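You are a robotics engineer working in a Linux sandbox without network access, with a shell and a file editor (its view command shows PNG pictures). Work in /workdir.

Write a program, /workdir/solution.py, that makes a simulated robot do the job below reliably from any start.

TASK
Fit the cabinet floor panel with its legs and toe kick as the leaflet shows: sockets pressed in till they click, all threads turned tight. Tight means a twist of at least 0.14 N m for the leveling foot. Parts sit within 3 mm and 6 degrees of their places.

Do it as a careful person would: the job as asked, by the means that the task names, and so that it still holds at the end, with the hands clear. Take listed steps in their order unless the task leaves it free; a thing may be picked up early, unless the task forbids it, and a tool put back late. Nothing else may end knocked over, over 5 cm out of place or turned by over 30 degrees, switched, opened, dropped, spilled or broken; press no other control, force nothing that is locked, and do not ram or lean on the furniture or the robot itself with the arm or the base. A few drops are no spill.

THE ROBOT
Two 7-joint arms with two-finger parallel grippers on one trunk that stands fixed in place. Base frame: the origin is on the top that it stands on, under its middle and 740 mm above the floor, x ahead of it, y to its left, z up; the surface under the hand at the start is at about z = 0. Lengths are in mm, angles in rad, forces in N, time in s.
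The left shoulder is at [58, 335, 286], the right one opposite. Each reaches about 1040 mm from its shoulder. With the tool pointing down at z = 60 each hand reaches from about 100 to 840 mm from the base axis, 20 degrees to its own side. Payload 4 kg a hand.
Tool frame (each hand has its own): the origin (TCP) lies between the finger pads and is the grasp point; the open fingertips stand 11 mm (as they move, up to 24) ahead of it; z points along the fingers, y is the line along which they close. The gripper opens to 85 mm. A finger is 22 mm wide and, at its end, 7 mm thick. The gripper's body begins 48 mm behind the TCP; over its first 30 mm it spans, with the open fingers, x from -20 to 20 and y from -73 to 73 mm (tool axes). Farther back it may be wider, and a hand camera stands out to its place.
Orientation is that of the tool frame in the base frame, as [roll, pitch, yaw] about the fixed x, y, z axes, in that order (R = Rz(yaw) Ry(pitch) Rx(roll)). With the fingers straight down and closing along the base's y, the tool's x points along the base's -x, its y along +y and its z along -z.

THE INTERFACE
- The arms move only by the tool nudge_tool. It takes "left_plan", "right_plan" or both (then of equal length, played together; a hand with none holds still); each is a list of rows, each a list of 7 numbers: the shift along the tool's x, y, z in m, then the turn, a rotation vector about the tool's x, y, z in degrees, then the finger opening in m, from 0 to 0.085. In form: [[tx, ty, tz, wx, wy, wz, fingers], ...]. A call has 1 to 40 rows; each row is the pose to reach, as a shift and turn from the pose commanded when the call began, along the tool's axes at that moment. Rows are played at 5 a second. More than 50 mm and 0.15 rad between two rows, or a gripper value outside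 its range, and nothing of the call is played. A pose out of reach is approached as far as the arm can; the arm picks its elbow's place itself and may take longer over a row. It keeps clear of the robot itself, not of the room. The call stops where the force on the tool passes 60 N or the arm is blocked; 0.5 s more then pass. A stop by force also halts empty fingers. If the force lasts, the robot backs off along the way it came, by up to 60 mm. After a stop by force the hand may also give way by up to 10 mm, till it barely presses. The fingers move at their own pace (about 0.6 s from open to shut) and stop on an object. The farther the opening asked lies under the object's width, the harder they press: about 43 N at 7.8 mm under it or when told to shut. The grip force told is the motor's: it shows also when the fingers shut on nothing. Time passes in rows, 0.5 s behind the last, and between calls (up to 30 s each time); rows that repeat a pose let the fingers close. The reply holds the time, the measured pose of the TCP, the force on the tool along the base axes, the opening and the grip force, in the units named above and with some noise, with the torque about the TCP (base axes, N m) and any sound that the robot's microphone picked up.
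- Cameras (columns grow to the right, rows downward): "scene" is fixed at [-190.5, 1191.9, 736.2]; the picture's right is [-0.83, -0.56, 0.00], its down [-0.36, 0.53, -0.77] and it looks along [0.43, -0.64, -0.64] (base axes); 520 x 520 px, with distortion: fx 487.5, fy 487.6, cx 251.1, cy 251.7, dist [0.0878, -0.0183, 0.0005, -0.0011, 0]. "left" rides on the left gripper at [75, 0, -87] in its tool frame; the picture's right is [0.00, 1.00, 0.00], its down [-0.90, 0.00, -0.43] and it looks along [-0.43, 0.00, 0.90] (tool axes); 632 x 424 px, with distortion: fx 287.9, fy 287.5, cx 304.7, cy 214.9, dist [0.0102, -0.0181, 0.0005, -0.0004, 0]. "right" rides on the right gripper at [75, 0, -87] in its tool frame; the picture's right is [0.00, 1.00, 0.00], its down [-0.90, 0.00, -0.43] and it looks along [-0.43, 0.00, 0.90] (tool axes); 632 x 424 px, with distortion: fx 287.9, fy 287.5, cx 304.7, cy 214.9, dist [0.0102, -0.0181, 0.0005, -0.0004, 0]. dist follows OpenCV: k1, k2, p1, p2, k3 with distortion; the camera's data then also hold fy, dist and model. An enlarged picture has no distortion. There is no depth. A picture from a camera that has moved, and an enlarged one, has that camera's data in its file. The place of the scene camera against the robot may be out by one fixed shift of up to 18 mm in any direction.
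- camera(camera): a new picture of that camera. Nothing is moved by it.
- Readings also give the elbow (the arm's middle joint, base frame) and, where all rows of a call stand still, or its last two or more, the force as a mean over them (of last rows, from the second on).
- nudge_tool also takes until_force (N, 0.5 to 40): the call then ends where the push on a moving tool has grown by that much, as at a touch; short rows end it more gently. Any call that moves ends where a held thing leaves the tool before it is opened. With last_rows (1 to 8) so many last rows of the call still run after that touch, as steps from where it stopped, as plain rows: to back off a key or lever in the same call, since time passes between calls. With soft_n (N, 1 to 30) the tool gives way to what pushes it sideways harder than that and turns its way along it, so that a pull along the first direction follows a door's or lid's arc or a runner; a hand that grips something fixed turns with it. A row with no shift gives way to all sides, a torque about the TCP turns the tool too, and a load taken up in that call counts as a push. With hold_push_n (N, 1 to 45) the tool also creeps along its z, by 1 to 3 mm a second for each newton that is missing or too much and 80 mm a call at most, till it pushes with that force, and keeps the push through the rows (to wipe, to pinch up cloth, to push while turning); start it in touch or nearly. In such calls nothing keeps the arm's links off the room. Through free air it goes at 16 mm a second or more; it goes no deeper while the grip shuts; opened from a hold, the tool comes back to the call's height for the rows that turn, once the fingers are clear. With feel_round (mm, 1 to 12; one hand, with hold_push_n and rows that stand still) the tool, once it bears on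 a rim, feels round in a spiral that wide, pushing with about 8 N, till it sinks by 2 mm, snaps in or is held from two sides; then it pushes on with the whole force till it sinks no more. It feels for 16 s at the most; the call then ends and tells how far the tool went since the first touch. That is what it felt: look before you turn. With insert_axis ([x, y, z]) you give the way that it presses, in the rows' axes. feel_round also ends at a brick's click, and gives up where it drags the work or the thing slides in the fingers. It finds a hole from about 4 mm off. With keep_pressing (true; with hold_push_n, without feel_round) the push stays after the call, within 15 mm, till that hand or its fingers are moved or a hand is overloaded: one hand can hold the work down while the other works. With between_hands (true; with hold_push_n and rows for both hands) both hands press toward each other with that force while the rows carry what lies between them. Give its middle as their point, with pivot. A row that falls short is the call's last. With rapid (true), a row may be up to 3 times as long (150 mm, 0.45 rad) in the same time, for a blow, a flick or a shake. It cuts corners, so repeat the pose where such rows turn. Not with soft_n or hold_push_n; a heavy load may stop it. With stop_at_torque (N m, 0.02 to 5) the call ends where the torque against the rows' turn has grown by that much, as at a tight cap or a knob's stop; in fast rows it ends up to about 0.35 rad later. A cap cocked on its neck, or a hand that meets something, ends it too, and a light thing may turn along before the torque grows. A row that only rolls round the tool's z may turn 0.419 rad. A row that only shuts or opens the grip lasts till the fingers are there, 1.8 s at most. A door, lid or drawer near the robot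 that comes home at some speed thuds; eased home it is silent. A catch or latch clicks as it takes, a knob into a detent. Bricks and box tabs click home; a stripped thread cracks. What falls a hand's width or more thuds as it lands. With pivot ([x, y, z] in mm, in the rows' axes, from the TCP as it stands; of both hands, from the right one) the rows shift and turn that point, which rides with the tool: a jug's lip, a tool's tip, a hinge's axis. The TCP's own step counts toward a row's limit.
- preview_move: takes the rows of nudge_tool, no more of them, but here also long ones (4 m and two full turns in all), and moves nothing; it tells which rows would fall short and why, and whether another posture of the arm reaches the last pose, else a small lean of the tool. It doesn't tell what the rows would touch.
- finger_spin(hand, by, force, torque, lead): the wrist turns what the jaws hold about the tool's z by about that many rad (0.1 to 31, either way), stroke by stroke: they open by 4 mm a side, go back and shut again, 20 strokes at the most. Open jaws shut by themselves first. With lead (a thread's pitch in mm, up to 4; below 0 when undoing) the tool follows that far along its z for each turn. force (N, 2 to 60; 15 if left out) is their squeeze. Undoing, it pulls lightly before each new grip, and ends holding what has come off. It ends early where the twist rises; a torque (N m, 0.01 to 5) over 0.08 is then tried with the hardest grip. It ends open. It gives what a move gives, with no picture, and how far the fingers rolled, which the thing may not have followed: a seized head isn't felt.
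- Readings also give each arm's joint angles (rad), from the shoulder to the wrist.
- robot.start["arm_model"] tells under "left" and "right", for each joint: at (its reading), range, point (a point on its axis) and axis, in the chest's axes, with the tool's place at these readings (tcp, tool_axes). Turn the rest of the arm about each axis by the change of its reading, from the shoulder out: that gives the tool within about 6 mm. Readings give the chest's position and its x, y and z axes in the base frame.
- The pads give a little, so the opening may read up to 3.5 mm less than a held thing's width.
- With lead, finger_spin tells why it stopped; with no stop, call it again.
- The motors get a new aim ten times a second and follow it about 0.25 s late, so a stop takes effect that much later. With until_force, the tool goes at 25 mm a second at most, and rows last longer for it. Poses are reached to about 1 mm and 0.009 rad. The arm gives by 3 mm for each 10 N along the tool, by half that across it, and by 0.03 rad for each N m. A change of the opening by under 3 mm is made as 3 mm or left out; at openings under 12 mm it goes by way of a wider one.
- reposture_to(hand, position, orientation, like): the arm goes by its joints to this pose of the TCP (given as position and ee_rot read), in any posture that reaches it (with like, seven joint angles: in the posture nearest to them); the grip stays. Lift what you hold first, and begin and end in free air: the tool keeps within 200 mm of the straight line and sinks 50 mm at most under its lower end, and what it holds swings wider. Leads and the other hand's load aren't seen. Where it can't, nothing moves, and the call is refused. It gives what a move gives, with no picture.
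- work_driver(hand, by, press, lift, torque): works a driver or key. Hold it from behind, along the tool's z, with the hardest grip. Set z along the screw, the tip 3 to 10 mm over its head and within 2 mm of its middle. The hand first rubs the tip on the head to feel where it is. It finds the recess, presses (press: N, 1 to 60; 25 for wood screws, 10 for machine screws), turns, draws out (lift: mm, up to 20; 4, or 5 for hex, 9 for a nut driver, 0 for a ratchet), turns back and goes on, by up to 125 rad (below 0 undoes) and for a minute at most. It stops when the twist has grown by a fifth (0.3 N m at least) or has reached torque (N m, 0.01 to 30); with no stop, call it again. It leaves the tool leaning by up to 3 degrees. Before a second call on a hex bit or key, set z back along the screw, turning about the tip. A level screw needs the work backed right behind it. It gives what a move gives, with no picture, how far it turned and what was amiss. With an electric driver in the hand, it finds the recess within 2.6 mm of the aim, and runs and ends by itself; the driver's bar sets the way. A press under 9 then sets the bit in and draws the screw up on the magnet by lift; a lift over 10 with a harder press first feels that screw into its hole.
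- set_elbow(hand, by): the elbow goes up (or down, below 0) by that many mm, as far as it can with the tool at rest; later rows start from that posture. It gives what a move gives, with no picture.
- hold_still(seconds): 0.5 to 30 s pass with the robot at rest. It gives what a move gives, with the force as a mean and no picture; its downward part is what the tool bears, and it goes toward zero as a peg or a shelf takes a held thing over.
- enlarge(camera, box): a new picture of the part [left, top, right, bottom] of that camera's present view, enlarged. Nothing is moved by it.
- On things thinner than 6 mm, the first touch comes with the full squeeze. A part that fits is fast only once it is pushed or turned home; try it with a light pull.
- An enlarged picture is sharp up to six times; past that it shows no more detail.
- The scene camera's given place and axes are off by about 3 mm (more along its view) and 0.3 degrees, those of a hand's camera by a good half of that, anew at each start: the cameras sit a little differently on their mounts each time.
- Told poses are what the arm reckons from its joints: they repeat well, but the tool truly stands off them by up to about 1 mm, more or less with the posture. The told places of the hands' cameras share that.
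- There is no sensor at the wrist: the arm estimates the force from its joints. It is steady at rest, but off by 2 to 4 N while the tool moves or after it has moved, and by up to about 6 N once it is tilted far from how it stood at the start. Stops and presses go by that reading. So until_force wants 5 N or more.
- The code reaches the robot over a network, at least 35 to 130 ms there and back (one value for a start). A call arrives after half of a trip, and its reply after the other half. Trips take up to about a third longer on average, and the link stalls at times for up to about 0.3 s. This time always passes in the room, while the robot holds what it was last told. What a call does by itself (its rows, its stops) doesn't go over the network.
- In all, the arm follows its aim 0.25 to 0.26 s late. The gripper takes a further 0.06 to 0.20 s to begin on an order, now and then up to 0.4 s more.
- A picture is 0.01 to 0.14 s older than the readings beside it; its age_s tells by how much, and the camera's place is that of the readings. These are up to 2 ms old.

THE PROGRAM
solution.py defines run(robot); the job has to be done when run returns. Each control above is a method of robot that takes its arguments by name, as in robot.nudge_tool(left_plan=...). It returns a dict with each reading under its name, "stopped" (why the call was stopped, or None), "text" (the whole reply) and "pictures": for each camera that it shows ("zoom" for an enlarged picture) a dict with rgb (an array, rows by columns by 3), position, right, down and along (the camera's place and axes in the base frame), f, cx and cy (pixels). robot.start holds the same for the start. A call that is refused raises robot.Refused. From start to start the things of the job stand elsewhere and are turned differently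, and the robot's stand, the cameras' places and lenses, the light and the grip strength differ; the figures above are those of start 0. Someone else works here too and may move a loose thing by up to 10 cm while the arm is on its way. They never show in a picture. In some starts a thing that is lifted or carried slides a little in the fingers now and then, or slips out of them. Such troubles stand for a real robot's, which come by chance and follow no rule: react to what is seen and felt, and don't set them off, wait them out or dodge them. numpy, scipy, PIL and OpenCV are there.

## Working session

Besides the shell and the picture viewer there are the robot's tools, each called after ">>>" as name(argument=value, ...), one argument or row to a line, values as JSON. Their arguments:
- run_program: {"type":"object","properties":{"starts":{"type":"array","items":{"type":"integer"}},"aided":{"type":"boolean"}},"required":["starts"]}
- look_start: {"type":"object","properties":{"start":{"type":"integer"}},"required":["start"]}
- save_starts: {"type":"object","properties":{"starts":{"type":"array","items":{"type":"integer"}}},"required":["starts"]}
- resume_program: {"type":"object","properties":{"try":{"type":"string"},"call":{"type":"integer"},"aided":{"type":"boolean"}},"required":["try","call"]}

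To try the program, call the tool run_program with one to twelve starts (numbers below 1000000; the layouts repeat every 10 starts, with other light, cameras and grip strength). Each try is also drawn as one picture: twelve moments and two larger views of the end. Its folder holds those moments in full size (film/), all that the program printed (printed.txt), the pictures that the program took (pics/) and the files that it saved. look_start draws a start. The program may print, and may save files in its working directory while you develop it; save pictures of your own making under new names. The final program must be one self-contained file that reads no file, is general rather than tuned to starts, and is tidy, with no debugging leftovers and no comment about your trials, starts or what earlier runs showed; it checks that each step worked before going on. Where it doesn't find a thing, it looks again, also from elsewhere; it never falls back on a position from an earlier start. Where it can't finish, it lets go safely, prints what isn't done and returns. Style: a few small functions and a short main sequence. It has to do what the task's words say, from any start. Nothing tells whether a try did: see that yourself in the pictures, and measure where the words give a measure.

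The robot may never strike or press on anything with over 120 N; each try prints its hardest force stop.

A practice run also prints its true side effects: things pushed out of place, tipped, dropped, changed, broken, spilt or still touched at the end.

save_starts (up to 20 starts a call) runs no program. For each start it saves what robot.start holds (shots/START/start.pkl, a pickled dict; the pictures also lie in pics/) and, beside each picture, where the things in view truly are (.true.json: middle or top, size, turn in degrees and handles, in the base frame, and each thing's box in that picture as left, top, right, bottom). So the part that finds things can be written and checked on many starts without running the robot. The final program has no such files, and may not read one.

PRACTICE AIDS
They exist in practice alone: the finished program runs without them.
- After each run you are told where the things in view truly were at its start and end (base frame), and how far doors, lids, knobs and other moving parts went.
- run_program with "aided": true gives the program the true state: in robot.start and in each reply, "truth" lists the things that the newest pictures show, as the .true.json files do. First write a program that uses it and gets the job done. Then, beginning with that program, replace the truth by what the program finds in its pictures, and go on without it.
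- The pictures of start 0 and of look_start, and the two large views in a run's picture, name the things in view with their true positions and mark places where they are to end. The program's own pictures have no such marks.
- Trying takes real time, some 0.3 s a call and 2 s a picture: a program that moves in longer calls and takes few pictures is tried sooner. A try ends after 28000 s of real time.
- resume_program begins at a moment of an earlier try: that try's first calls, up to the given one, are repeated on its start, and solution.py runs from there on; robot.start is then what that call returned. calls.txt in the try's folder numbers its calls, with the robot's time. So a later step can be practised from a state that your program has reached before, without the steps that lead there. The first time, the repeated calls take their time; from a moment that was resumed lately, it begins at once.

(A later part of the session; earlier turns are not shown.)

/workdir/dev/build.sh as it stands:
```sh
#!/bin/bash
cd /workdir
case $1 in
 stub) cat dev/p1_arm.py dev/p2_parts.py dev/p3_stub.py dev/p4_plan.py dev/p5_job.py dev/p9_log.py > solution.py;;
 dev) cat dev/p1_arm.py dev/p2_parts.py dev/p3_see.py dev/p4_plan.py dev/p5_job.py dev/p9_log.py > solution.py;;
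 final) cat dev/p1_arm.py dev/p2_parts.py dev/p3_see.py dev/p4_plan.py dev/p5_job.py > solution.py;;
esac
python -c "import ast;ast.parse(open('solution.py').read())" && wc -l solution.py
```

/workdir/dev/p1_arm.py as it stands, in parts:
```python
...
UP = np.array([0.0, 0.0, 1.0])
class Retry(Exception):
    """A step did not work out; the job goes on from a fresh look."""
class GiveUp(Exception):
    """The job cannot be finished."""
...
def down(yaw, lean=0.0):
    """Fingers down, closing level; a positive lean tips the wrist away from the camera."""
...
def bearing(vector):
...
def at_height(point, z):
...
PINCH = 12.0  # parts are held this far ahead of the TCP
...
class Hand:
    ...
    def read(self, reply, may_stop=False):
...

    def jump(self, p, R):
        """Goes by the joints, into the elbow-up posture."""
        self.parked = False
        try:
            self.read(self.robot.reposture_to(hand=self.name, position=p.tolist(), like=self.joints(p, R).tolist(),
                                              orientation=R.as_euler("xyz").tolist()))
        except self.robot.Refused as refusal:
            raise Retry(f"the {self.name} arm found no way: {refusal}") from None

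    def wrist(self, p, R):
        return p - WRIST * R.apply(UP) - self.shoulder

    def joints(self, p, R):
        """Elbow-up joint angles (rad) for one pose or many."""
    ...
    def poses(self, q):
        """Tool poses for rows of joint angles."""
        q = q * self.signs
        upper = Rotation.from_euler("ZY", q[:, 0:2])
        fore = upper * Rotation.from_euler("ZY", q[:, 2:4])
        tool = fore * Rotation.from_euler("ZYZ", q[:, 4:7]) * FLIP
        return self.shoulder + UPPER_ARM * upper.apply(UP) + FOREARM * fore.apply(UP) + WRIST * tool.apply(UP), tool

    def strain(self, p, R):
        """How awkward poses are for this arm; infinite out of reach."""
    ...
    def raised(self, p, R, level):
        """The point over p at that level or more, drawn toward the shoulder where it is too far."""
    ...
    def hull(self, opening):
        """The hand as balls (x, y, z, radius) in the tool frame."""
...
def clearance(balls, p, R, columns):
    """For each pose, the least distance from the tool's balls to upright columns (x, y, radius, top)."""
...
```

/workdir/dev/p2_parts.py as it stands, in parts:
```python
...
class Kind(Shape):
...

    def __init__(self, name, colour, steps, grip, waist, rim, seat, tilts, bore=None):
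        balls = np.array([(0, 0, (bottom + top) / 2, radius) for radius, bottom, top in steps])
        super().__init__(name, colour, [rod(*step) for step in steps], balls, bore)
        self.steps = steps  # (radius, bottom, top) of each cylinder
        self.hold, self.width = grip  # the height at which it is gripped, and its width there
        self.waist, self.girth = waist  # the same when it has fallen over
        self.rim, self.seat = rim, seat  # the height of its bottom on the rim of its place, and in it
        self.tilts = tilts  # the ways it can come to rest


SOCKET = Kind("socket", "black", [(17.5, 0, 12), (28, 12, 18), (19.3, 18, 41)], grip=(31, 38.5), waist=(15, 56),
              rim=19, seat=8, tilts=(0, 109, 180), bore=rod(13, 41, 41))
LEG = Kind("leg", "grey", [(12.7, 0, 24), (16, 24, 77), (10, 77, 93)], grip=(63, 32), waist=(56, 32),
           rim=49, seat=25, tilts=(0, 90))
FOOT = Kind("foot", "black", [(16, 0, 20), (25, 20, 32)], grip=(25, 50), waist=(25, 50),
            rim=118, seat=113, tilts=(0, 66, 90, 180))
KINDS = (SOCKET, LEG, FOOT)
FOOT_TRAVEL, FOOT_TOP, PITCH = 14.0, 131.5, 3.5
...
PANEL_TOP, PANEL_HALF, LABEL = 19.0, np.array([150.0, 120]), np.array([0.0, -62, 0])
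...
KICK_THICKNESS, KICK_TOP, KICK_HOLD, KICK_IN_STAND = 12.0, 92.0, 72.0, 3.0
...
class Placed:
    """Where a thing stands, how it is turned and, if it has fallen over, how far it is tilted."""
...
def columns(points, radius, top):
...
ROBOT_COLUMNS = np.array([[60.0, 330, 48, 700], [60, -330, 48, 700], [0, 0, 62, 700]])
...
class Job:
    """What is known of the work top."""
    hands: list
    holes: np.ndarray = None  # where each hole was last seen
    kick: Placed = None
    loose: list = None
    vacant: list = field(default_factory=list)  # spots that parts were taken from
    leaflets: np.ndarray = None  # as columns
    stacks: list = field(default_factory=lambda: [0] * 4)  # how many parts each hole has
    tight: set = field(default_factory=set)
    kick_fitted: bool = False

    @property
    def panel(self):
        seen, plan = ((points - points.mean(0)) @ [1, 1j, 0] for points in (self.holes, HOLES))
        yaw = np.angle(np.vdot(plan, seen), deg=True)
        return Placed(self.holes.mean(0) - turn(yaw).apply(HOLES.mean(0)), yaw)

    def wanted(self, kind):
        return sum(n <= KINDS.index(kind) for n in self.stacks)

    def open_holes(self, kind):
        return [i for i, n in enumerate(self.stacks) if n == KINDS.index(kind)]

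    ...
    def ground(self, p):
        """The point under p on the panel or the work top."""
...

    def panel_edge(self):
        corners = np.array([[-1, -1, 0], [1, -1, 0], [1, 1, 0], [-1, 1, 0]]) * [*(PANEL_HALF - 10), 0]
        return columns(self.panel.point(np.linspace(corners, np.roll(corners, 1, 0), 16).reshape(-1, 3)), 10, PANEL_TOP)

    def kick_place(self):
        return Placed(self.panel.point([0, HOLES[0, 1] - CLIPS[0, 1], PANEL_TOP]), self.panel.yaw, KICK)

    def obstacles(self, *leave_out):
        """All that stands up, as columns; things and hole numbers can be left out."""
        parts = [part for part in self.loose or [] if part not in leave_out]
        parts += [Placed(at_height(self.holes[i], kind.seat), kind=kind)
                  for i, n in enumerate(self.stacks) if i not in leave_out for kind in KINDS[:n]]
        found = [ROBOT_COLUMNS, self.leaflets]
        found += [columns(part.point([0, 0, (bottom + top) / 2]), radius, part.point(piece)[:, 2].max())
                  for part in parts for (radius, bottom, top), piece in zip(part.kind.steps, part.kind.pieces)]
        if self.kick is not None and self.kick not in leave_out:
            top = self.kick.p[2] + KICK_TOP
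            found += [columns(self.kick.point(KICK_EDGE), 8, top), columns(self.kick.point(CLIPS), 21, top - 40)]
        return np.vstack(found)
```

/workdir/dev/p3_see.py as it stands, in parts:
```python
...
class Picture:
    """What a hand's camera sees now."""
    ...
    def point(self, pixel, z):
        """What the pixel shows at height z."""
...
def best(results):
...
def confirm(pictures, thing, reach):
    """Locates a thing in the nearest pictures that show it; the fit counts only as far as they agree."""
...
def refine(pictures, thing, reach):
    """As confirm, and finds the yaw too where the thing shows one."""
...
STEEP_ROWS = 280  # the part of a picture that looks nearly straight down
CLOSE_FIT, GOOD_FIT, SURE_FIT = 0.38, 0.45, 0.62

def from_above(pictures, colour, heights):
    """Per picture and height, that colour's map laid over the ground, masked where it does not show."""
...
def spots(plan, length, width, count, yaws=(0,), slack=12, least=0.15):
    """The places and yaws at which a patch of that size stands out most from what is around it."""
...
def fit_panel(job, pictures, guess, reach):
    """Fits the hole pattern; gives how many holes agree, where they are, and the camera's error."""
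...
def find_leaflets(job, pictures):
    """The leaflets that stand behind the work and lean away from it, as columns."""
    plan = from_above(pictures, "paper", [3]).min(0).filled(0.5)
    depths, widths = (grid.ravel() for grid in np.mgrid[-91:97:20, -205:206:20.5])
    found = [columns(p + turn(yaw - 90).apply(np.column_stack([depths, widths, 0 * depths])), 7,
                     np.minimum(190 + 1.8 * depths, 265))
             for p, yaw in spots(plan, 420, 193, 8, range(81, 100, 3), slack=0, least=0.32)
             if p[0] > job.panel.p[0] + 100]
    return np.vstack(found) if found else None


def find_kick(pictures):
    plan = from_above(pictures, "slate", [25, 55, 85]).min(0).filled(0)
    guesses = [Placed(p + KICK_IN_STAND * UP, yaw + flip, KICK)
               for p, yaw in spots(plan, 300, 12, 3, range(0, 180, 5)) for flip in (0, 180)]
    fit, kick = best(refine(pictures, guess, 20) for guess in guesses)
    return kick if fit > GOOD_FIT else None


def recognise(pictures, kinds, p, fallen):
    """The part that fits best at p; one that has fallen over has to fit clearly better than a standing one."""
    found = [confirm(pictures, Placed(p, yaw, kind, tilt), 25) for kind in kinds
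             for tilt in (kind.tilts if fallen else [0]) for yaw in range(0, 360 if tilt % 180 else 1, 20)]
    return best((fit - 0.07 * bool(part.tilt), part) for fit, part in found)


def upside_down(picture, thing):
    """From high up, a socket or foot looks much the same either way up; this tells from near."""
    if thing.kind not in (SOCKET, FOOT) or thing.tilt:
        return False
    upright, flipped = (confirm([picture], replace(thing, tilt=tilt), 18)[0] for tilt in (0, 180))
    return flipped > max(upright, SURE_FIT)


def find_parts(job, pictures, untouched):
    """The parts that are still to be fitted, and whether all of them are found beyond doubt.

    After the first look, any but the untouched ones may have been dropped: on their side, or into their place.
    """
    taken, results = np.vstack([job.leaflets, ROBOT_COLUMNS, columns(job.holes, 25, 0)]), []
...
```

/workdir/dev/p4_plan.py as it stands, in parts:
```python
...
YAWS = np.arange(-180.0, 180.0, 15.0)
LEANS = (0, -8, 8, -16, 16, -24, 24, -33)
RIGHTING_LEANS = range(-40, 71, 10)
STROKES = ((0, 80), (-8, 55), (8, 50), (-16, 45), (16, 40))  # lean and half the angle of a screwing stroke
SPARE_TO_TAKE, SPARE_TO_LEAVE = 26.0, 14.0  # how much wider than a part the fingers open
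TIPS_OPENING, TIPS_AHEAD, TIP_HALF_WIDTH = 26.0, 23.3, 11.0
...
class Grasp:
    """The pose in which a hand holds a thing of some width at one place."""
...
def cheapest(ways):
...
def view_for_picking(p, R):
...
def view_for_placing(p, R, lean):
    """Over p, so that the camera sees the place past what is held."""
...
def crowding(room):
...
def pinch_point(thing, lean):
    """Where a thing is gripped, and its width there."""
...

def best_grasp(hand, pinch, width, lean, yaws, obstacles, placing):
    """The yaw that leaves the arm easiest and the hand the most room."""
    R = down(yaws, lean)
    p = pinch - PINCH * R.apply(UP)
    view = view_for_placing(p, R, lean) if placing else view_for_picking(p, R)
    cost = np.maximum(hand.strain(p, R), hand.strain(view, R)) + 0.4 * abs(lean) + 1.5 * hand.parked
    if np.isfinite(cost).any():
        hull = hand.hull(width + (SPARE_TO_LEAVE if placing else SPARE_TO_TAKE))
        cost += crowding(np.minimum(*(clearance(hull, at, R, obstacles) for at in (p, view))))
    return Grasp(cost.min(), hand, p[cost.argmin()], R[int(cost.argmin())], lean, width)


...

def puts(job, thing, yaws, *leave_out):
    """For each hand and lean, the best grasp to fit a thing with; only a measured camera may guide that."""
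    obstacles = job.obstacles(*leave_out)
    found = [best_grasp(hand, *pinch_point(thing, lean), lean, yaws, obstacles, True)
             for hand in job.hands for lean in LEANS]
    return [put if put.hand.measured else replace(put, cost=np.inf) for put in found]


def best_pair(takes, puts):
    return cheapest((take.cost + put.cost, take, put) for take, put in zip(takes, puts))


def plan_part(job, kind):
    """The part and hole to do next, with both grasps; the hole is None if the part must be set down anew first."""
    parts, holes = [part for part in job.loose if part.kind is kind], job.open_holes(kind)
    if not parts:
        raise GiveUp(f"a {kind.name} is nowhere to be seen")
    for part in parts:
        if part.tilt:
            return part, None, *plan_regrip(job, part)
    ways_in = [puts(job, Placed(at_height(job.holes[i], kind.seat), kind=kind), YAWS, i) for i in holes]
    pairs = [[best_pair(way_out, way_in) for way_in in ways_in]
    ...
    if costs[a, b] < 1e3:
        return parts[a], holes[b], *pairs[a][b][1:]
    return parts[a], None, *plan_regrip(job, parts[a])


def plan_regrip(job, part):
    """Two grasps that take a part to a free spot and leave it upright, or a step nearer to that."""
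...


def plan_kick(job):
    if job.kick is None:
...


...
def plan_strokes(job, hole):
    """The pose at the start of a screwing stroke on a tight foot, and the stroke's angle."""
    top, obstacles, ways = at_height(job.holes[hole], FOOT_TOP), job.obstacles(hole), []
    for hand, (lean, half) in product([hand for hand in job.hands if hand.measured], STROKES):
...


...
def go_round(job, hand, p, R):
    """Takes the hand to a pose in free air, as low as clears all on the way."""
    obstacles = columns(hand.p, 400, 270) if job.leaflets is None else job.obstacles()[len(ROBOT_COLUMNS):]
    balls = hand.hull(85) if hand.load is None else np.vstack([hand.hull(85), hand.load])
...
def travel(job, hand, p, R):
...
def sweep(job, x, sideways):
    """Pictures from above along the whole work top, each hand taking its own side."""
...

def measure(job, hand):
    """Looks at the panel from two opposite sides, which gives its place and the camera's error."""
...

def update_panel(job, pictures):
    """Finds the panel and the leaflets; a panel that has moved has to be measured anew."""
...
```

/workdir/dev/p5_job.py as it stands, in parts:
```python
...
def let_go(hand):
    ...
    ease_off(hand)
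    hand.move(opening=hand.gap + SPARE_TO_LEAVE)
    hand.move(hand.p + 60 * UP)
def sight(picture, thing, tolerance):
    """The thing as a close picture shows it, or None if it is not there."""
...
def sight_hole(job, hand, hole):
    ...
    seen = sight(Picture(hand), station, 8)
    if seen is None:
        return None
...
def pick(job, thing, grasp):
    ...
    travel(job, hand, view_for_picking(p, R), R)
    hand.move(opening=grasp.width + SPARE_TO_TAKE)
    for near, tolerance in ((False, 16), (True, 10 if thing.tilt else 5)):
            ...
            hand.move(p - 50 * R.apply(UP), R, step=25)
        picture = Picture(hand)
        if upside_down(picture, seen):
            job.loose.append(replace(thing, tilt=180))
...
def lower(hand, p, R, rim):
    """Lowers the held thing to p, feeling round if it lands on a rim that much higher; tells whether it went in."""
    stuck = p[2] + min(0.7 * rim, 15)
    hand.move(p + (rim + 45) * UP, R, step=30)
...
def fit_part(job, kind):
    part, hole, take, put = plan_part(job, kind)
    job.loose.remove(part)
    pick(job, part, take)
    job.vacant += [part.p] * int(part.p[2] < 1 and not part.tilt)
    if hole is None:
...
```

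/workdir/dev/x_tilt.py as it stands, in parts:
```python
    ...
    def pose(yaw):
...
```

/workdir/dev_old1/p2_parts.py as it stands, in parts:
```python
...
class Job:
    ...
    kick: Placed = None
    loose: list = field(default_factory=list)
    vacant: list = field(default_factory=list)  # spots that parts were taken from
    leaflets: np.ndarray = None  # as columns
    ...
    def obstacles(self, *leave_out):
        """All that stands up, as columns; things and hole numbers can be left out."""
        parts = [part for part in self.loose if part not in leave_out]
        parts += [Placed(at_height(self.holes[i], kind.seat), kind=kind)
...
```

View /workdir/m.png

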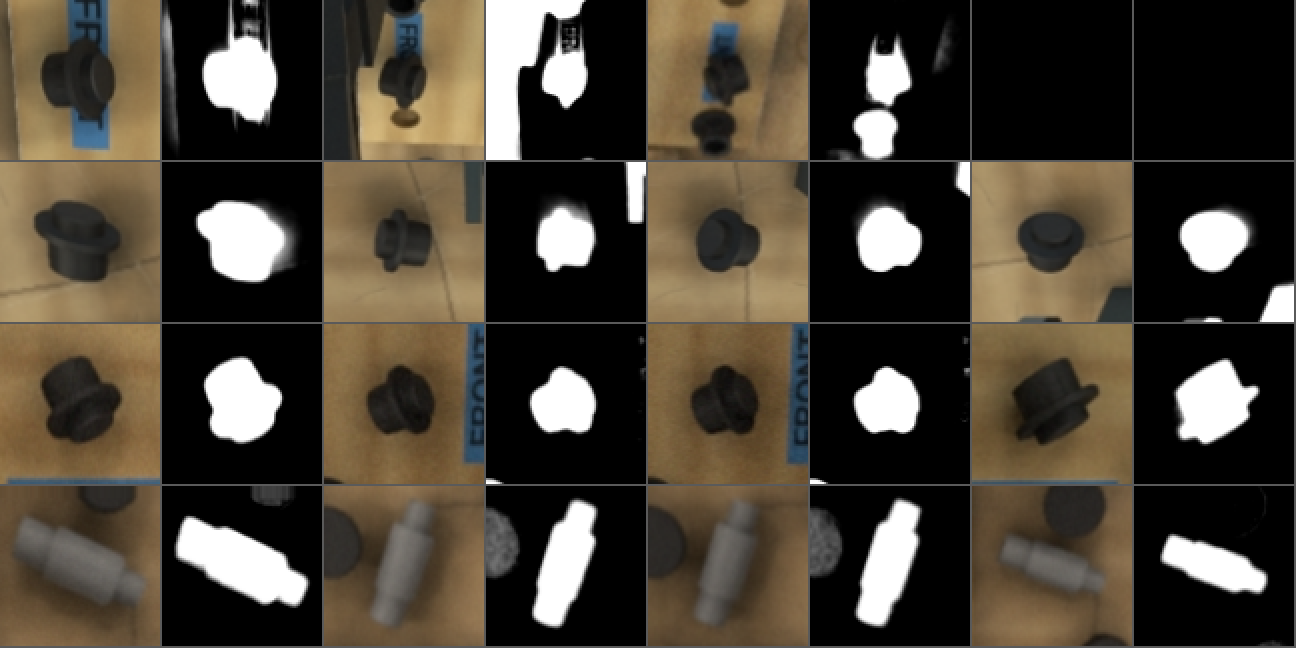

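```bash
cd /workdir; for s in 31 38 45; do echo == $s; grep -n -i "refus" runs/025_start$s/calls.txt | head; n=$(grep -n "let_go<free_hands" runs/025_start$s/moves.txt | cut -d: -f1 | tr '\n' ' '); echo $n; done; awk '$1>436 && $1<478' runs/025_start31/moves.txt | cut -c1-200 | sed 's/  */ /g'; echo; awk '$1>330 && $1<352' runs/025_start45/moves.txt | cut -c1-200| sed 's/  */ /g'; grep -B4 -A1 "let_go<free_hands" runs/025_start38/moves.txt | cut -c1-200| sed 's/  */ /g' | head -30
```

```text
== 31
3 4 5 6 158 159 186 187 208 209
== 38
3 4 5 6 46 47 489 490
== 45
3 4 5 6 66 67 91 92 114 115 164 165
 437.8 l jump<go_round<travel<sweep<survey p[480. 585.5 399.7] F[-0.7 -1.1 0.5] Tz 0.03 gap 34.4 0.1 q[-0.5 0.4 0. 1. -0. 1.7 0.6] []
 440.3 l jump<go_round<travel<sweep<survey p[439.8 777.6 399.7] F[-1.2 -0.9 0.9] Tz 0.01 gap 34.4 0.1 q[-0.9 0.8 0. 0.4 -0. 2. 0.9] []
 449.9 l jump<go_round<park<travel<sweep p[130.1 739.5 380.1] F[0.6 2.9 2. ] Tz -0.08 gap 34.4 0.1 q[-1.4 0.2 -0. 1.3 0. 1.6 0. ] []
 456.3 r jump<go_round<travel<sweep<survey p[ 259.9 -104.8 399.8] F[ 2.2 -2.2 1.2] Tz -0.22 gap 45.2 0.1 q[ 0.8 -0. -0.1 1.6 0. 1.6 -0.8] []
 459.8 r jump<go_round<travel<sweep<survey p[ 259.6 -345.1 400.1] F[ 2.2 -0.7 0.8] Tz -0.12 gap 45.2 0.1 q[-0.1 -0.3 0. 1.8 0. 1.6 0.1] []
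 463.1 r jump<go_round<travel<sweep<survey p[ 260.1 -585.1 400. ] F[ 2.2 -0.3 0.4] Tz -0.31 gap 45.2 0.0 q[-0.8 0. 0.2 1.5 -0. 1.6 0.9] []
 465.9 r jump<go_round<travel<sweep<survey p[ 259.9 -825.4 399.7] F[ 0.5 -0.3 0. ] Tz -0.13 gap 45.2 0.1 q[-1.2 0.6 0. 0.8 -0. 1.8 1.2] []
 470.1 r jump<go_round<park<travel<sweep p[ 130. -739.9 380.5] F[ 3.6 -0.2 1.4] Tz -0.01 gap 45.2 0.0 q[-1.4 0.2 0. 1.3 -0. 1.6 0. ] []
 471.4 l move<let_go<free_hands<run p[130.4 739.8 380. ] F[0.7 2.9 1.9] Tz -0.09 gap 48.4 0.1 q[-1.4 0.2 -0. 1.3 0. 1.6 0. ] []
 472.3 l move<let_go<free_hands<run p[130. 740.3 439.9] F[-1.3 -0.7 0.1] Tz -0.07 gap 48.4 0.1 q[-1.4 0.3 0. 1.1 0. 1.7 0. ] []
 473.6 l jump<go_round<park<travel<sweep p[130. 739.6 380.1] F[-0.9 1.2 1.7] Tz 0.01 gap 48.4 0.1 q[-1.4 0.2 0. 1.3 0. 1.6 0. ] []

 331.1 l jump<go_round<travel<sweep<survey p[480. 585.8 400.5] F[ 0.5 -2.1 0.3] Tz -0.04 gap 84.0 0.1 q[-0.5 0.4 0. 1. -0. 1.7 0.6] []
 333.6 l jump<go_round<travel<sweep<survey p[439.4 778.1 399.4] F[ 0.7 -2.3 0.7] Tz -0.06 gap 84.0 0.0 q[-0.9 0.8 0. 0.4 -0. 2. 0.9] []
 345.5 l jump<go_round<park<travel<sweep p[129.6 739.9 379.7] F[ 2.7 -2.4 -0.6] Tz -0.03 gap 84.0 0.1 q[-1.4 0.2 -0. 1.3 0. 1.6 0. ] []
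 346.5 r move<let_go<free_hands<run p[ 130.2 -739.9 379.8] F[ 1.1 -0.2 1.3] Tz 0.01 gap 66.7 0.1 q[-1.4 0.2 -0. 1.3 0. 1.6 0. ] []
 347.5 r move<let_go<free_hands<run p[ 130.1 -740. 439.9] F[ 0.7 -0.2 0.8] Tz -0.04 gap 66.3 0.0 q[-1.4 0.3 0. 1.1 -0. 1.7 0. ] []
 0.0 r __init__<run<<module><_run_code<_run_module_as_main p[374.9 21.1 309.3] F[0. 0. 0.] Tz 0.0 gap 85.1 0.1 q[ 0.9 0.4 0. 1.4 -0. 1.4 2.3] []
 0.0 l __init__<run<<module><_run_code<_run_module_as_main p[372.6 561.1 349. ] F[0. 0. 0.] Tz 0.0 gap 85.1 0.1 q[-0.3 0.2 0.4 1.5 -0.1 1.4 -2.4] []
 0.8 r move<let_go<free_hands<run p[374.9 21.1 309.3] F[0.6 0.2 0.1] Tz -0.02 gap 85.1 0.1 q[ 0.9 0.4 0. 1.4 -0. 1.4 2.3] []
 1.7 r move<let_go<free_hands<run p[374.5 21.1 369.8] F[ 0.2 1.8 -0.2] Tz -0.01 gap 85.1 0.1 q[ 0.9 0.4 0. 1.2 -0. 1.6 2.3] []
 2.5 l move<let_go<free_hands<run p[372.7 561.1 349. ] F[ 0.3 -0.1 0. ] Tz 0.0 gap 85.1 0.0 q[-0.3 0.2 0.4 1.5 -0.1 1.4 -2.4] []
 3.5 l move<let_go<free_hands<run p[372.3 560.8 409.5] F[-0.1 -0.7 -1.7] Tz 0.08 gap 85.1 0.2 q[-0.3 0.2 0.4 1.3 -0.1 1.6 -2.4] []
 11.2 l jump<go_round<park<travel<sweep p[130.1 740.5 380. ] F[ 0.4 -0.3 0.6] Tz 0.01 gap 85.1 0.1 q[-1.4 0.2 0. 1.3 -0. 1.6 0. ] []
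--
 135.7 l move<pick<fit_part<next_step p[541.5 740.2 203.4] F[-0.5 -1.1 -0.1] Tz 0.29 gap 64.9 0.0 q[-0.7 0.9 0. 0.8 -0. 1.4 -0.1] []
 137.4 l move<pick<fit_part<next_step p[547.3 741.2 92.5] F[-0.1 -1.1 -0.8] Tz 0.1 gap 64.9 0.1 q[-0.7 1. 0. 1. -0. 1.2 -0.1] []
 140.2 l move<feel_down<pick<fit_part p[547.9 740.4 43.4] F[ 0.3 -1.5 -0.5] Tz 0.1 gap 64.9 0.4 q[-0.7 1. 0. 1. -0. 1.1 -0.1] []
 141.4 l move<pick<fit_part<next_step p[547.9 740.4 43.1] F[ 0.5 -1.5 -0.6] Tz 0.12 gap 26.8 0.0 q[-0.7 1. 0. 1. -0. 1.1 -0.1] []
 142.5 l move<let_go<free_hands<run p[547.9 740.4 43.3] F[ 0.5 -0.4 -0.4] Tz 0.12 gap 40.7 0.1 q[-0.7 1. 0. 1. -0. 1.1 -0.1] []
 143.5 l move<let_go<free_hands<run p[546.9 740.8 102.9] F[-0.5 -0.7 -2.1] Tz 0.16 gap 40.7 0.1 q[-0.7 1. 0. 1. -0. 1.2 -0.1] []
 144.5 l move<go_round<park<travel p[546.8 740.6 170.9] F[ 0.1 -0.6 -0.8] Tz 0.12 gap 40.7 0.1 q[-0.7 0.9 0. 0.9 -0. 1.4 -0.1] []
--
 1180.1 r move<ease_off<stroke<screw_down p[235. 276.7 155.2] F[-0.4 -1.6 15.7] Tz -0.05 gap 24.9 2.6 q[ 1.1 0.9 -0.4 0.9 0.4 1.3 1.2] []
 1181.4 r move<ease_off<stroke<screw_down p[235.4 276.8 156.3] F[-1.2 -0.1 2.3] Tz 0.03 gap 27.3 0.2 q[ 1.1 0.9 -0.4 0.9 0.4 1.3 1.2] []
 1182.2 r stroke<screw_down p[235.4 276.8 156.4] F[-1.2 -0.4 2.3] Tz 0.02 gap 27.3 0.0 q[ 1.1 0.9 -0.4 0.9 0.4 1.3 1.2] []
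 1183.1 r move<tighten<tighten<next_step p[234.7 276.6 216. ] F[-0.3 1.3 1.8] Tz -0.03 gap 27.3 0.0 q[ 1.1 0.9 -0.4 0.8 0.3 1.5 1.2] []
 1184.4 r move<let_go<free_hands<withdraw p[235.4 276.2 216.1] F[-1.5 3.1 2. ] Tz -0.04 gap 41.1 0.0 q[ 1.1 0.9 -0.4 0.8 0.3 1.5 1.2] []
 1185.3 r move<let_go<free_hands<withdraw p[235.4 276.2 276.5] F[ 1. 2.3 -0.8] Tz 0.04 gap 41.1 0.1 q[ 1.2 0.9 -0.4 0.6 0.3 1.7 1.3] []
 1192.7 r jump<go_round<park<withdraw<run p[ 129.7 -740. 380. ] F[ 1.5 -0.4 -0.2] Tz 0.08 gap 41.1 0.0 q[-1.4 0.2 0. 1.3 -0. 1.6 0. ] []
```

```bash
cd /workdir; grep -n -B7 -A8 "move<free_hands" runs/025_start38/moves.txt | cut -c1-200| sed 's/  */ /g' | head -30; grep -n "plan_part\|plan_kick" runs/025_start38/log.txt | cut -c1-170; for s in 34 49 41 44; do echo == $s;  grep -A1 "find_parts" runs/025_start$s/log.txt | tail -4 | cut -c1-300; done
```

```text
394- 935.3 r jump<go_round<travel<pick<fit_part p[ 17.7 174.4 197.2] F[-0.1 -0.8 2. ] Tz 0.08 gap 85.1 0.1 q[ 1.6 0.6 -0. 1.5 0. 1.1 0.4] []
395- 936.4 r move<pick<fit_part<next_step p[ 17.8 174.4 197. ] F[ 0. -0.6 2.2] Tz 0.08 gap 75.9 0.1 q[ 1.6 0.6 -0. 1.5 0. 1.1 0.4] []
396- 938.1 r move<pick<fit_part<next_step p[ 18.3 174.3 86.6] F[1.6 0.9 2.2] Tz 0.02 gap 75.9 0.0 q[ 1.7 0.7 0. 1.6 -0. 0.8 0.4] []
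397- 940.8 r move<feel_down<pick<fit_part p[ 18.5 173.8 37.2] F[0.4 1.2 1.9] Tz 0.11 gap 75.9 0.0 q[ 1.6 0.8 -0. 1.6 0. 0.7 0.4] []
398- 941.9 r move<pick<fit_part<next_step p[ 17.9 174.2 37.3] F[0.2 1.7 1.6] Tz 0.01 gap 48.8 46.1 q[ 1.6 0.8 -0. 1.6 0. 0.7 0.4] []
399- 943.2 r move<pick<fit_part<next_step p[ 17.8 173.2 107.8] F[-1.7 0.5 0.9] Tz -0.02 gap 48.8 46.3 q[ 1.7 0.7 0. 1.6 -0. 0.9 0.5] []
400- 944.2 r move<go_round<travel<insert p[ 17.5 173.6 170. ] F[0.7 2.2 0.7] Tz 0.12 gap 48.8 45.9 q[ 1.7 0.6 0. 1.5 -0. 1. 0.4] []
401: 945.4 r move<free_hands<run<<module> p[ 18. 173.9 240. ] F[1.5 2.5 0.6] Tz 0.0 gap 48.8 46.0 q[ 1.6 0.5 -0. 1.4 0. 1.2 0.4] []
402- 946.7 r jump<go_round<travel<set_down<free_hands p[ 18.6 173.6 169.8] F[-0.5 1.4 0.5] Tz 0.14 gap 48.8 48.3 q[ 1.6 0.6 -0. 1.5 0. 1. 0.4] []
403- 947.7 r move<go_round<travel<set_down p[ 18.1 173.8 97.3] F[0. 0.4 1.1] Tz 0.08 gap 48.8 47.5 q[ 1.6 0.7 -0. 1.6 0. 0.9 0.4] []
404- 950.9 r move<feel_down<set_down<free_hands p[ 17.4 174.1 44.6] F[0.9 1.4 1.3] Tz 0.11 gap 48.8 48.3 q[ 1.6 0.8 -0. 1.6 0. 0.7 0.4] ['stopped in row 13 (right hand): the force o
405- 951.9 r move<let_go<set_down<free_hands p[ 17.4 174. 44.4] F[1. 1.5 0.9] Tz 0.12 gap 62.7 0.1 q[ 1.6 0.8 -0. 1.6 0. 0.7 0.4] []
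406- 952.8 r move<let_go<set_down<free_hands p[ 18.6 173.5 104.7] F[0.4 2.4 1.1] Tz -0.08 gap 62.7 0.1 q[ 1.6 0.7 -0. 1.6 0. 0.9 0.4] []
407- 953.8 r move<go_round<travel<sweep p[ 18.1 173.4 170.2] F[ 0.2 0.5 -0.6] Tz -0.04 gap 62.7 0.0 q[ 1.6 0.6 -0.1 1.5 0. 1.1 0.4] []
408- 962.2 r jump<go_round<travel<sweep<survey p[ 329.8 -105.4 399.9] F[ 0.5 0.9 -0.1] Tz 0.1 gap 62.7 0.0 q[ 0.7 0.1 0. 1.5 -0. 1.6 -2.3] []
409- 965.3 r jump<go_round<travel<sweep<survey p[ 329.5 -345.3 400.3] F[ 1.2 -0.1 2.6] Tz 0.02 gap 62.7 0.0 q[-0.1 -0.1 0. 1.7 -0. 1.6 -1.5] []
6:[100] plan_part socket[404.8 779.3  -0. ] left yaw -120 lean 0 cost 2.0 -> 3 [377.5 268.9  51. ] left yaw -195 lean 0 cost 0.0
11:[128] plan_part socket[541.5 739.7   0. ] left yaw -135 lean 0 cost 4.5 -> 2 [388.2 478.6  51. ] left yaw -150 lean 0 cost 0.0
17:[182] plan_part socket[466.2 776.2  -0. ] left yaw -135 lean 0 cost 3.4 -> 2 [388.2 478.6  51. ] left yaw -150 lean 0 cost 0.0
22:[214] plan_part socket[227.5 696.6  -0. ] left yaw -120 lean -8 cost 3.5 -> 0 [247.8 485.   51.8] left yaw -210 lean -8 cost 4.1
27:[241] plan_part socket[138.  681.9   0. ] left yaw -105 lean -16 cost 6.4 -> 1 [238.5 274.4  52.3] left yaw -210 lean -16 cost 6.4
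32:[275] plan_part leg[254.3 163.4   0. ] left yaw -225 lean 0 cost 0.0 -> 3 [378.  268.2 100. ] left yaw -195 lean 0 cost 0.0
37:[295] plan_part leg[403.3  17.9   0. ] left yaw -225 lean 0 cost 0.0 -> 0 [246.7 485.  100. ] left yaw -135 lean 0 cost 0.0
42:[318] plan_part leg[595.4  48.1   0. ] left yaw -225 lean 0 cost 4.0 -> 2 [389.1 477.8 100. ] left yaw -150 lean 0 cost 0.0
47:[346] plan_part leg[567.6 119.7   0. ] left yaw 90 lean -16 cost 14.4 -> 1 [238.8 275.1  99.5] left yaw -195 lean -16 cost 6.4
52:[374] plan_kick left yaw -180 lean -24 cost 11.3 -> left yaw -93 lean -24 cost 17.5
56:[400] plan_part foot[190.   51.2  -0. ] left yaw -240 lean 0 cost 0.0 -> 3 [377.4 269.4 150. ] left yaw -195 lean 0 cost 0.0
65:[573] plan_part foot[399.1 156.6   0. ] left yaw -240 lean 0 cost 0.3 -> 2 [388.7 479.3 150. ] left yaw -150 lean 0 cost 0.0
74:[745] plan_part foot[498.5  99.8  -0. ] left yaw 90 lean 0 cost 1.2 -> 0 [246.9 486.5 150. ] left yaw -180 lean 0 cost 1.5
83:[920] plan_part foot[ 18.5 174.4   0. ] right yaw -60 lean 0 cost 1.7 -> 1 [235.8 277.1 150. ] right yaw -180 lean 0 cost 9.4
88:[990] plan_part foot[ 18.3 174.    0. ] right yaw -60 lean 0 cost 1.7 -> 1 [235.8 277.1 150. ] right yaw -180 lean 0 cost 9.4
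== 34
      fits 0.74 leg[ 109.2 -178.3    0. ], 0.42 leg[ 446.9 -523.6    0. ], 0.41 leg[ 733.4 -314.2    0. ], 0.41 leg[760.5 775.4   0. ]
--
[417] find_parts d046 sure True foot[ 223.1 -280.1    0. ], foot[ 325.9 -290.1   -0. ], foot[ 329.4 -380.8   -0. ], foot[ 402.1 -303.9   -0. ]
      fits 0.43 foot[725.7 844.   -0. ] yaw 260.0 tilt 66, 0.38 foot[371.9 182.1  -0. ] yaw 260.0 tilt 90, 0.36 foot[ 720.7 -188.9    0. ] yaw 260.0 tilt 90
== 49
      fits 0.66 leg[ 91.  -86.2   0. ], 0.42 leg[ 444.6 -522.7    0. ], 0.41 leg[ 729.8 -315.7    0. ], 0.37 leg[701.6 777.2   0. ]
--
[351] find_parts d040 sure True foot[ 218.4 -228.1   -0. ], foot[ 615.4 -311.7    0. ], foot[ 273.6 -373.7   -0. ], leg[ 130.5 -223.3    0. ], foot[ 330.2 -268.2    0. ], leg[ 97.  -77.9   0. ]
      fits 0.73 leg[ 97.1 -77.8   0. ], 0.43 leg[ 444.5 -592.6    0. ], 0.43 leg[ 728.1 -330.8   -0. ] yaw 80.0 tilt 90, 0.41 leg[ 444.  -522.4    0. ]
== 41
      fits 0.64 leg[ 564.6 -249.     0. ], 0.53 foot[225. 271.   0.], 0.50 foot[375.9 271.7   0. ], 0.47 leg[ 399.2 -947.5    0. ]
--
[183] find_parts d025 sure True foot[ 300.3 -180.2   -0. ], foot[ 125.5 -186.8    0. ], socket[169.8 432.3   0. ], foot[ 443.3 -147.3   -0. ], foot[113.2 -49.3   0. ], leg[124.8  47.9   0. ], socket[566.9 338.   -0. ], socket[460.5 498.8  -0. ], leg[ 209.1 -260.2    0. ], leg[ 563.4 -250.6    0. ], 
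      fits 0.65 leg[ 563.4 -250.6    0. ], 0.64 leg[ 382.2 -271.9    0. ], 0.48 leg[ 398.3 -949.3    0. ], 0.47 foot[708.2 -77.6   0. ] yaw 280.0 tilt 90, 0.45 socket[231.9 270.2   0. ] yaw 220.0 tilt 109
== 44
      fits 0.72 leg[ 107.6 -180.     0. ], 0.45 socket[726.5 851.7  -0. ], 0.41 leg[ 728.4 -317.1    0. ], 0.41 leg[702.7 780.9   0. ]
--
[183] find_parts d025 sure True foot[ 328.4 -381.7    0. ], foot[ 324.6 -291.5    0. ], foot[ 221.6 -281.3   -0. ], foot[ 401.2 -305.     0. ], socket[457.2 360.7  -0. ], socket[431.6 279.9  -0. ], leg[ 156.3 -277.7    0. ], socket[272.9 384.   -0. ], leg[ 477.8 -370.4    0. ], leg[ 106. -180.    0.
      fits 0.75 leg[ 106. -180.    0.], 0.64 leg[ 180.2 -160.8    0. ], 0.50 foot[722.6 844.1  -0. ] yaw 260.0 tilt 66, 0.42 leg[ 444.  -593.6    0. ], 0.42 leg[ 246.3 -722.6   -0. ] yaw 180.0 tilt 90
```

```bash
cd /workdir; cp -r dev dev_old2; grep -h "refine d" runs/02[35]_*/log.txt | awk '{k=$5; sub(/\[.*/,"",k); print k, $4}' | sort -k1,1 -k2,2n | awk '{a[$1]=a[$1]" "$2; n[$1]++} END {for (k in a) print k, n[k], substr(a[k],1,70)}'
cd dev; python - <<'EOF'
import re
def edit(f, pairs):
    s = open(f).read()
    for a, b in pairs:
        if isinstance(a, tuple):
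            i = s.index(a[0]); j = s.index(a[1], i) if a[1] else len(s)
            s = s[:i] + b + s[j:]
        else:
            assert s.count(a) == 1, (f, a, s.count(a))
            s = s.replace(a, b)
    open(f, 'w').write(s)

edit('p1_arm.py', [(('    def jump(', '    def wrist('), '''    def jump(self, p, R, splits=2):
        """Goes by the joints, into the elbow-up posture; in two halves where that is refused."""
        self.parked, goal = False, self.joints(p, R)
        try:
            self.read(self.robot.reposture_to(hand=self.name, position=p.tolist(), like=goal.tolist(),
                                              orientation=R.as_euler("xyz").tolist()))
        except self.robot.Refused:
            if not splits:
                raise Retry(f"the {self.name} arm found no way") from None
            self.jump(*self.poses((self.q + goal) / 2), splits - 1)
            self.jump(p, R, splits - 1)

'''),
 ('''        """Tool poses for rows of joint angles."""''', '''        """The tool's pose for one set of joint angles or many."""'''),
 ('q[:, 0:2]', 'q[..., 0:2]'), ('q[:, 2:4]', 'q[..., 2:4]'), ('q[:, 4:7]', 'q[..., 4:7]')])

edit('p2_parts.py', [('tilts=(0, 109, 180)', 'tilts=(0, 49, 109, 180)'),
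 ('    loose: list = None\n', '    loose: list = field(default_factory=list)\n'),
 ('    kick_fitted: bool = False\n', '    kick_fitted: bool = False\n    begun: bool = False  # from then on, parts may have fallen\n'),
 ('''    def open_holes(self''', '''    def missing(self):
        return [kind for kind in KINDS if sum(part.kind is kind for part in self.loose) < self.wanted(kind)]

    def open_holes(self'''),
 ('for part in self.loose or [] if', 'for part in self.loose if'),
 ('found = [ROBOT_COLUMNS, self.leaflets]', 'found = [self.leaflets]'),
])

edit('p3_see.py', [(('def recognise', None), '''def recognise(pictures, kinds, p, fallen):
    """The part that fits best at p; one that has fallen over has to fit clearly better than a standing one."""
    poses = [best(confirm(pictures, Placed(p, yaw, kind, tilt), 25) for yaw in range(0, 360 if tilt % 180 else 1, 20))
             for kind in kinds for tilt in (kind.tilts if fallen else [0])]
    poses = [refine(pictures, part, 5) if fit > CLOSE_FIT else (fit, part) for fit, part in poses]
    return max(poses, key=lambda pose: pose[0] - 0.03 * bool(pose[1].tilt))


def guess_parts(job, pictures):
    """All that looks like a missing part, best fit first; one that was dropped may also sit in its place."""
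    taken, guesses = np.vstack([job.obstacles(), ROBOT_COLUMNS]), []
    for colour, heights, size in (("black", [15, 28], 40), ("grey", [25, 50, 80], 20)):
        kinds = [kind for kind in job.missing() if kind.colour == colour]
        for p, _ in spots(from_above(pictures, colour, heights).mean(0).filled(0), size, size, 40 * bool(kinds)):
            if (norm(taken[:, :2] - p[:2], axis=1) - taken[:, 2]).min() > 3:
                guesses.append(recognise(pictures, kinds, job.ground(p), job.begun))
    guesses += [confirm(pictures, Placed(at_height(job.holes[i], kind.seat), kind=kind), 5)
                for kind in job.missing() for i in job.open_holes(kind) if job.begun]
    return sorted((guess for guess in guesses if guess[0] > GOOD_FIT), key=lambda guess: -guess[0])
''')])

edit('p4_plan.py', [
 ('SPARE_TO_TAKE, SPARE_TO_LEAVE = 26.0, 14.0  # how much wider than a part the fingers open', 'SPARE = 16.0  # how much wider than a part the fingers open'),
 (('def best_grasp', 'def puts'), '''def grasp_costs(hand, pinch, width, lean, yaws, obstacles, placing=False):
    """For each yaw, how hard it is on the arm and how little room it leaves the hand."""
    R = down(yaws, lean)
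    p = pinch - PINCH * R.apply(UP)
    view = view_for_placing(p, R, lean) if placing else view_for_picking(p, R)
    cost = np.maximum(hand.strain(p, R), hand.strain(view, R)) + 0.4 * abs(lean) + 1.5 * hand.parked
    if np.isfinite(cost).any():
        cost += crowding(np.minimum(*(clearance(hand.hull(width + SPARE), at, R, obstacles) for at in (p, view))))
    return cost


def best_grasp(hand, pinch, width, lean, yaws, costs):
    R = down(yaws[costs.argmin()], lean)
    return Grasp(costs.min(), hand, pinch - PINCH * R.apply(UP), R, lean, width)


def grasps(job, thing, leans, yaws, obstacles, placing=False):
    """For each hand and lean, the best grasp of a thing."""
    ways = [(hand, *pinch_point(thing, lean), lean, yaws) for hand in job.hands for lean in leans]
    return [best_grasp(*way, grasp_costs(*way, obstacles, placing)) for way in ways]


def takes(job, thing, leans, yaws):
    return grasps(job, thing, leans, yaws, job.surroundings(thing.p, thing))


'''),
 (('def puts', 'def best_pair'), '''def puts(job, thing, yaws, *leave_out):
    """The grasps to fit a thing with; only a measured camera may guide that."""
    found = grasps(job, thing, LEANS, yaws, job.surroundings(thing.p, *leave_out), placing=True)
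    return [put if put.hand.measured else replace(put, cost=np.inf) for put in found]


'''),
 ('            return part, None, *plan_regrip(job, part)', '            return plan_regrip(job, part)'),
 ('    return parts[a], None, *plan_regrip(job, parts[a])', '    return plan_regrip(job, parts[a])'),
 (('def plan_regrip', 'def plan_kick'), '''def rests(job, part, tilt):
    """For each hand and lean, the best grasp to set a part down with at that tilt, on any free spot.

    A standing part is best near the panel's middle; a lying one where a hand can swing far enough to right it.
    """
    obstacles, middle = job.surroundings(np.zeros(3), part), job.panel.p + PANEL_TOP * UP
    found = [[] for _ in product(job.hands, RIGHTING_LEANS)]
    for spot in [middle] + job.vacant:
        if (norm(obstacles[:, :2] - spot[:2], axis=1) - obstacles[:, 2]).min() < 45:
            continue
        pinch = spot + max(18, part.kind.waist * (not tilt)) * UP
        ways = [(hand, pinch, part.kind.girth, lean, YAWS) for hand in job.hands for lean in RIGHTING_LEANS]
        costs = np.array([grasp_costs(*way, job.surroundings(spot, part)) for way in ways])
        blocked = np.isinf(costs).reshape(len(job.hands), -1, len(YAWS)).sum(1).min(0)
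        drawback = 15 * ndimage.uniform_filter1d(1.0 * blocked, 3, mode="wrap") if tilt else norm(spot - middle) / 20
        for options, way, cost in zip(found, ways, costs):
            options.append(best_grasp(*way, cost + drawback))
    return [min(options, key=lambda rest: rest.cost) for options in found if options]


def regrips(job, part):
    """All ways to take a part up and set it down again, with the cost of what would still be to do."""
    standing, lying = rests(job, part, 0), rests(job, part, 90) if part.tilt else []
    for sign in (1, -1):
        yaws = np.array([part.yaw + 90 - 90 * sign]) if part.tilt % 180 else YAWS
        for take, outcome in product(takes(job, part, RIGHTING_LEANS, yaws), part.kind.rests):
            for rest in lying if outcome else standing:
                miss = abs(abs((sign * part.tilt + rest.lean - take.lean + 180) % 360 - 180) - outcome)
                if take.hand is rest.hand and miss < part.kind.wobble:
                    yield take.cost + rest.cost + 2 * miss + 300 * round(outcome / 90), take, rest


def plan_regrip(job, part):
    """As plan_part, for a part that has to be righted or brought nearer; where it is hemmed in, for its neighbour."""
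    for thing in sorted(job.loose, key=lambda other: norm(other.p - part.p)):
        if norm(thing.p - part.p) < 150:
            cost, take, rest = cheapest([(np.inf, None, None), *regrips(job, thing)])
            if np.isfinite(cost):
                return thing, None, take, rest
    raise GiveUp(f"a {part.kind.name} is out of reach")


'''),
 ('top, obstacles, ways = at_height(job.holes[hole], FOOT_TOP), job.obstacles(hole), []', 'top, ways = at_height(job.holes[hole], FOOT_TOP), []\n    obstacles = job.surroundings(top, hole)'),
 ('job.obstacles()[len(ROBOT_COLUMNS):]', 'job.obstacles()'),
 (('def measure', 'def update_panel'), '''def look_round(job, hand, point):
    """Close pictures of a point from two opposite sides; none if that hand cannot get over it."""
    obstacles = job.obstacles()
    level = obstacles[norm(obstacles[:, :2] - point[:2], axis=1) < 150, 3].max(initial=180) + 60
    p, pictures = hand.raised(point, down(0), level), []
    if norm((p - point)[:2]) < 170 < norm((p - hand.shoulder)[:2]):
        for side in (90, -90):
            travel(job, hand, p, down(bearing(p - hand.shoulder) + side))
            pictures.append(Picture(hand))
    return pictures


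def measure(job, hand):
    """Looks at the panel from two opposite sides, which gives its place and the camera's error."""
    pictures = look_round(job, hand, job.panel.p)
    if pictures:
        count, holes, error = fit_panel(job, pictures, job.panel, 12)
        if count < 3:
            raise Retry("the panel is not where it was seen")
        job.holes, hand.camera_shift, hand.measured = holes, hand.camera_shift + error, True


def examine(job, guess):
    """Tells from near what a doubtful thing is and how it lies."""
    hand = min(job.hands, key=lambda hand: abs(norm((guess.p - hand.shoulder)[:2]) - 420))
    kinds = [kind for kind in job.missing() if kind.colour == guess.kind.colour]
    return recognise(look_round(job, hand, guess.p), kinds, guess.p, job.begun)


def find_parts(job, pictures):
    """Keeps the parts that are still where they were, and searches for the rest."""
    job.loose = [part for fit, part in (refine(pictures, part, 6) for part in job.loose) if fit > SURE_FIT]
    for fit, part in guess_parts(job, pictures):
        if part.kind in job.missing() and all(norm((part.p - other.p)[:2]) > 28 for other in job.loose):
            if job.begun or fit < SURE_FIT:
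                fit, part = examine(job, part)
            job.loose += [part] * int(fit > NEAR_FIT)


def survey(job):
    """Finds all that the job still needs; while something is missing, looks from elsewhere."""
    pictures = []
    for x, sideways in ((330, True), (480, False), (260, False)):
        pictures += sweep(job, x, sideways)
        found = update_panel(job, pictures)
        if found:
            job.kick = job.kick if job.kick_fitted else find_kick(pictures)
            find_parts(job, pictures)
            if job.kick is not None and not job.missing():
                break
    if not found:
        raise GiveUp("the panel and its leaflet are nowhere to be seen")
    for hand in sorted(job.hands, key=lambda hand: -norm(hand.shoulder - job.panel.p)):
        if not hand.measured:
            measure(job, hand)


''')])
edit('p3_see.py', [('CLOSE_FIT, GOOD_FIT, SURE_FIT = 0.38, 0.45, 0.62', 'CLOSE_FIT, GOOD_FIT, NEAR_FIT, SURE_FIT = 0.38, 0.45, 0.55, 0.62')])
edit('p2_parts.py', [
 (('    def panel_edge', '    def kick_place'), ''),
 ('''        return np.vstack(found)
''', '''        return np.vstack(found)

    def surroundings(self, p, *leave_out):
        """What a hand at p has to keep clear of."""
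        corners = np.array([[-1, -1, 0], [1, -1, 0], [1, 1, 0], [-1, 1, 0]]) * [*(PANEL_HALF - 10), 0]
        edge = self.panel.point(np.linspace(corners, np.roll(corners, 1, 0), 16).reshape(-1, 3))
        panel = [columns(edge, 10, PANEL_TOP)] * int(p[2] <= KICK_IN_STAND + 1)
        return np.vstack([self.obstacles(*leave_out), ROBOT_COLUMNS, *panel])
'''),
 ('waist, rim, seat, tilts, bore=None):', 'waist, rim, seat, rests, wobble, poises=(), bore=None):'),
 ('''        self.tilts = tilts  # the ways it can come to rest
''', '''        self.rests, self.wobble = rests, wobble  # the tilts at which it rests, and from how far off it finds them
        self.tilts = rests + poises  # those and the ones at which it may balance
'''),
 ('tilts=(0, 49, 109, 180)', 'rests=(0, 109, 180), wobble=22, poises=(49,)'),
 ('tilts=(0, 90))', 'rests=(0, 90), wobble=12)'),
 ('tilts=(0, 66, 90, 180))', 'rests=(0, 66, 180), wobble=22, poises=(90,))'),
])
edit('p5_job.py', [('SPARE_TO_LEAVE', 'SPARE'), ('SPARE_TO_TAKE', 'SPARE'),
 (('        picture = Picture(hand)\n', '        if seen is None:'), '        seen = sight(Picture(hand), seen, tolerance)\n'),
 ('min(0.7 * rim, 15)', 'min(0.7 * rim, 30)'),
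 ('    job.loose.remove(part)\n', '    job.loose.remove(part)\n    job.begun = True\n')])
EOF
cat > /tmp/ed.py <<'EOF'
def edit(f, pairs):
    f='/workdir/dev/'+f
    s = open(f).read()
    for a, b in pairs:
        if isinstance(a, tuple):
            i = s.index(a[0]); j = s.index(a[1], i) if a[1] else len(s)
            s = s[:i] + b + s[j:]
        else:
            assert s.count(a) == 1, (f, a, s.count(a))
            s = s.replace(a, b)
    open(f, 'w').write(s)
EOF
cp /tmp/ed.py /workdir/dev/ed.py; ./build.sh final
```

```text
socket 171  -0.00 -0.00 0.69 0.78 0.80 0.80 0.81 0.81 0.82 0.83 0.83 0.83 0.84 0.
leg 142  0.60 0.61 0.61 0.63 0.67 0.68 0.68 0.68 0.71 0.71 0.71 0.72 0.72 0.72
foot 134  0.46 0.48 0.56 0.57 0.62 0.64 0.70 0.74 0.74 0.75 0.76 0.76 0.76 0.77
hole 54  0.70 0.85 0.86 0.87 0.87 0.87 0.87 0.87 0.88 0.88 0.88 0.88 0.88 0.88
toe 24  0.49 0.53 0.60 0.62 0.63 0.69 0.69 0.72 0.72 0.73 0.76 0.76 0.77 0.77
1081 solution.py
```

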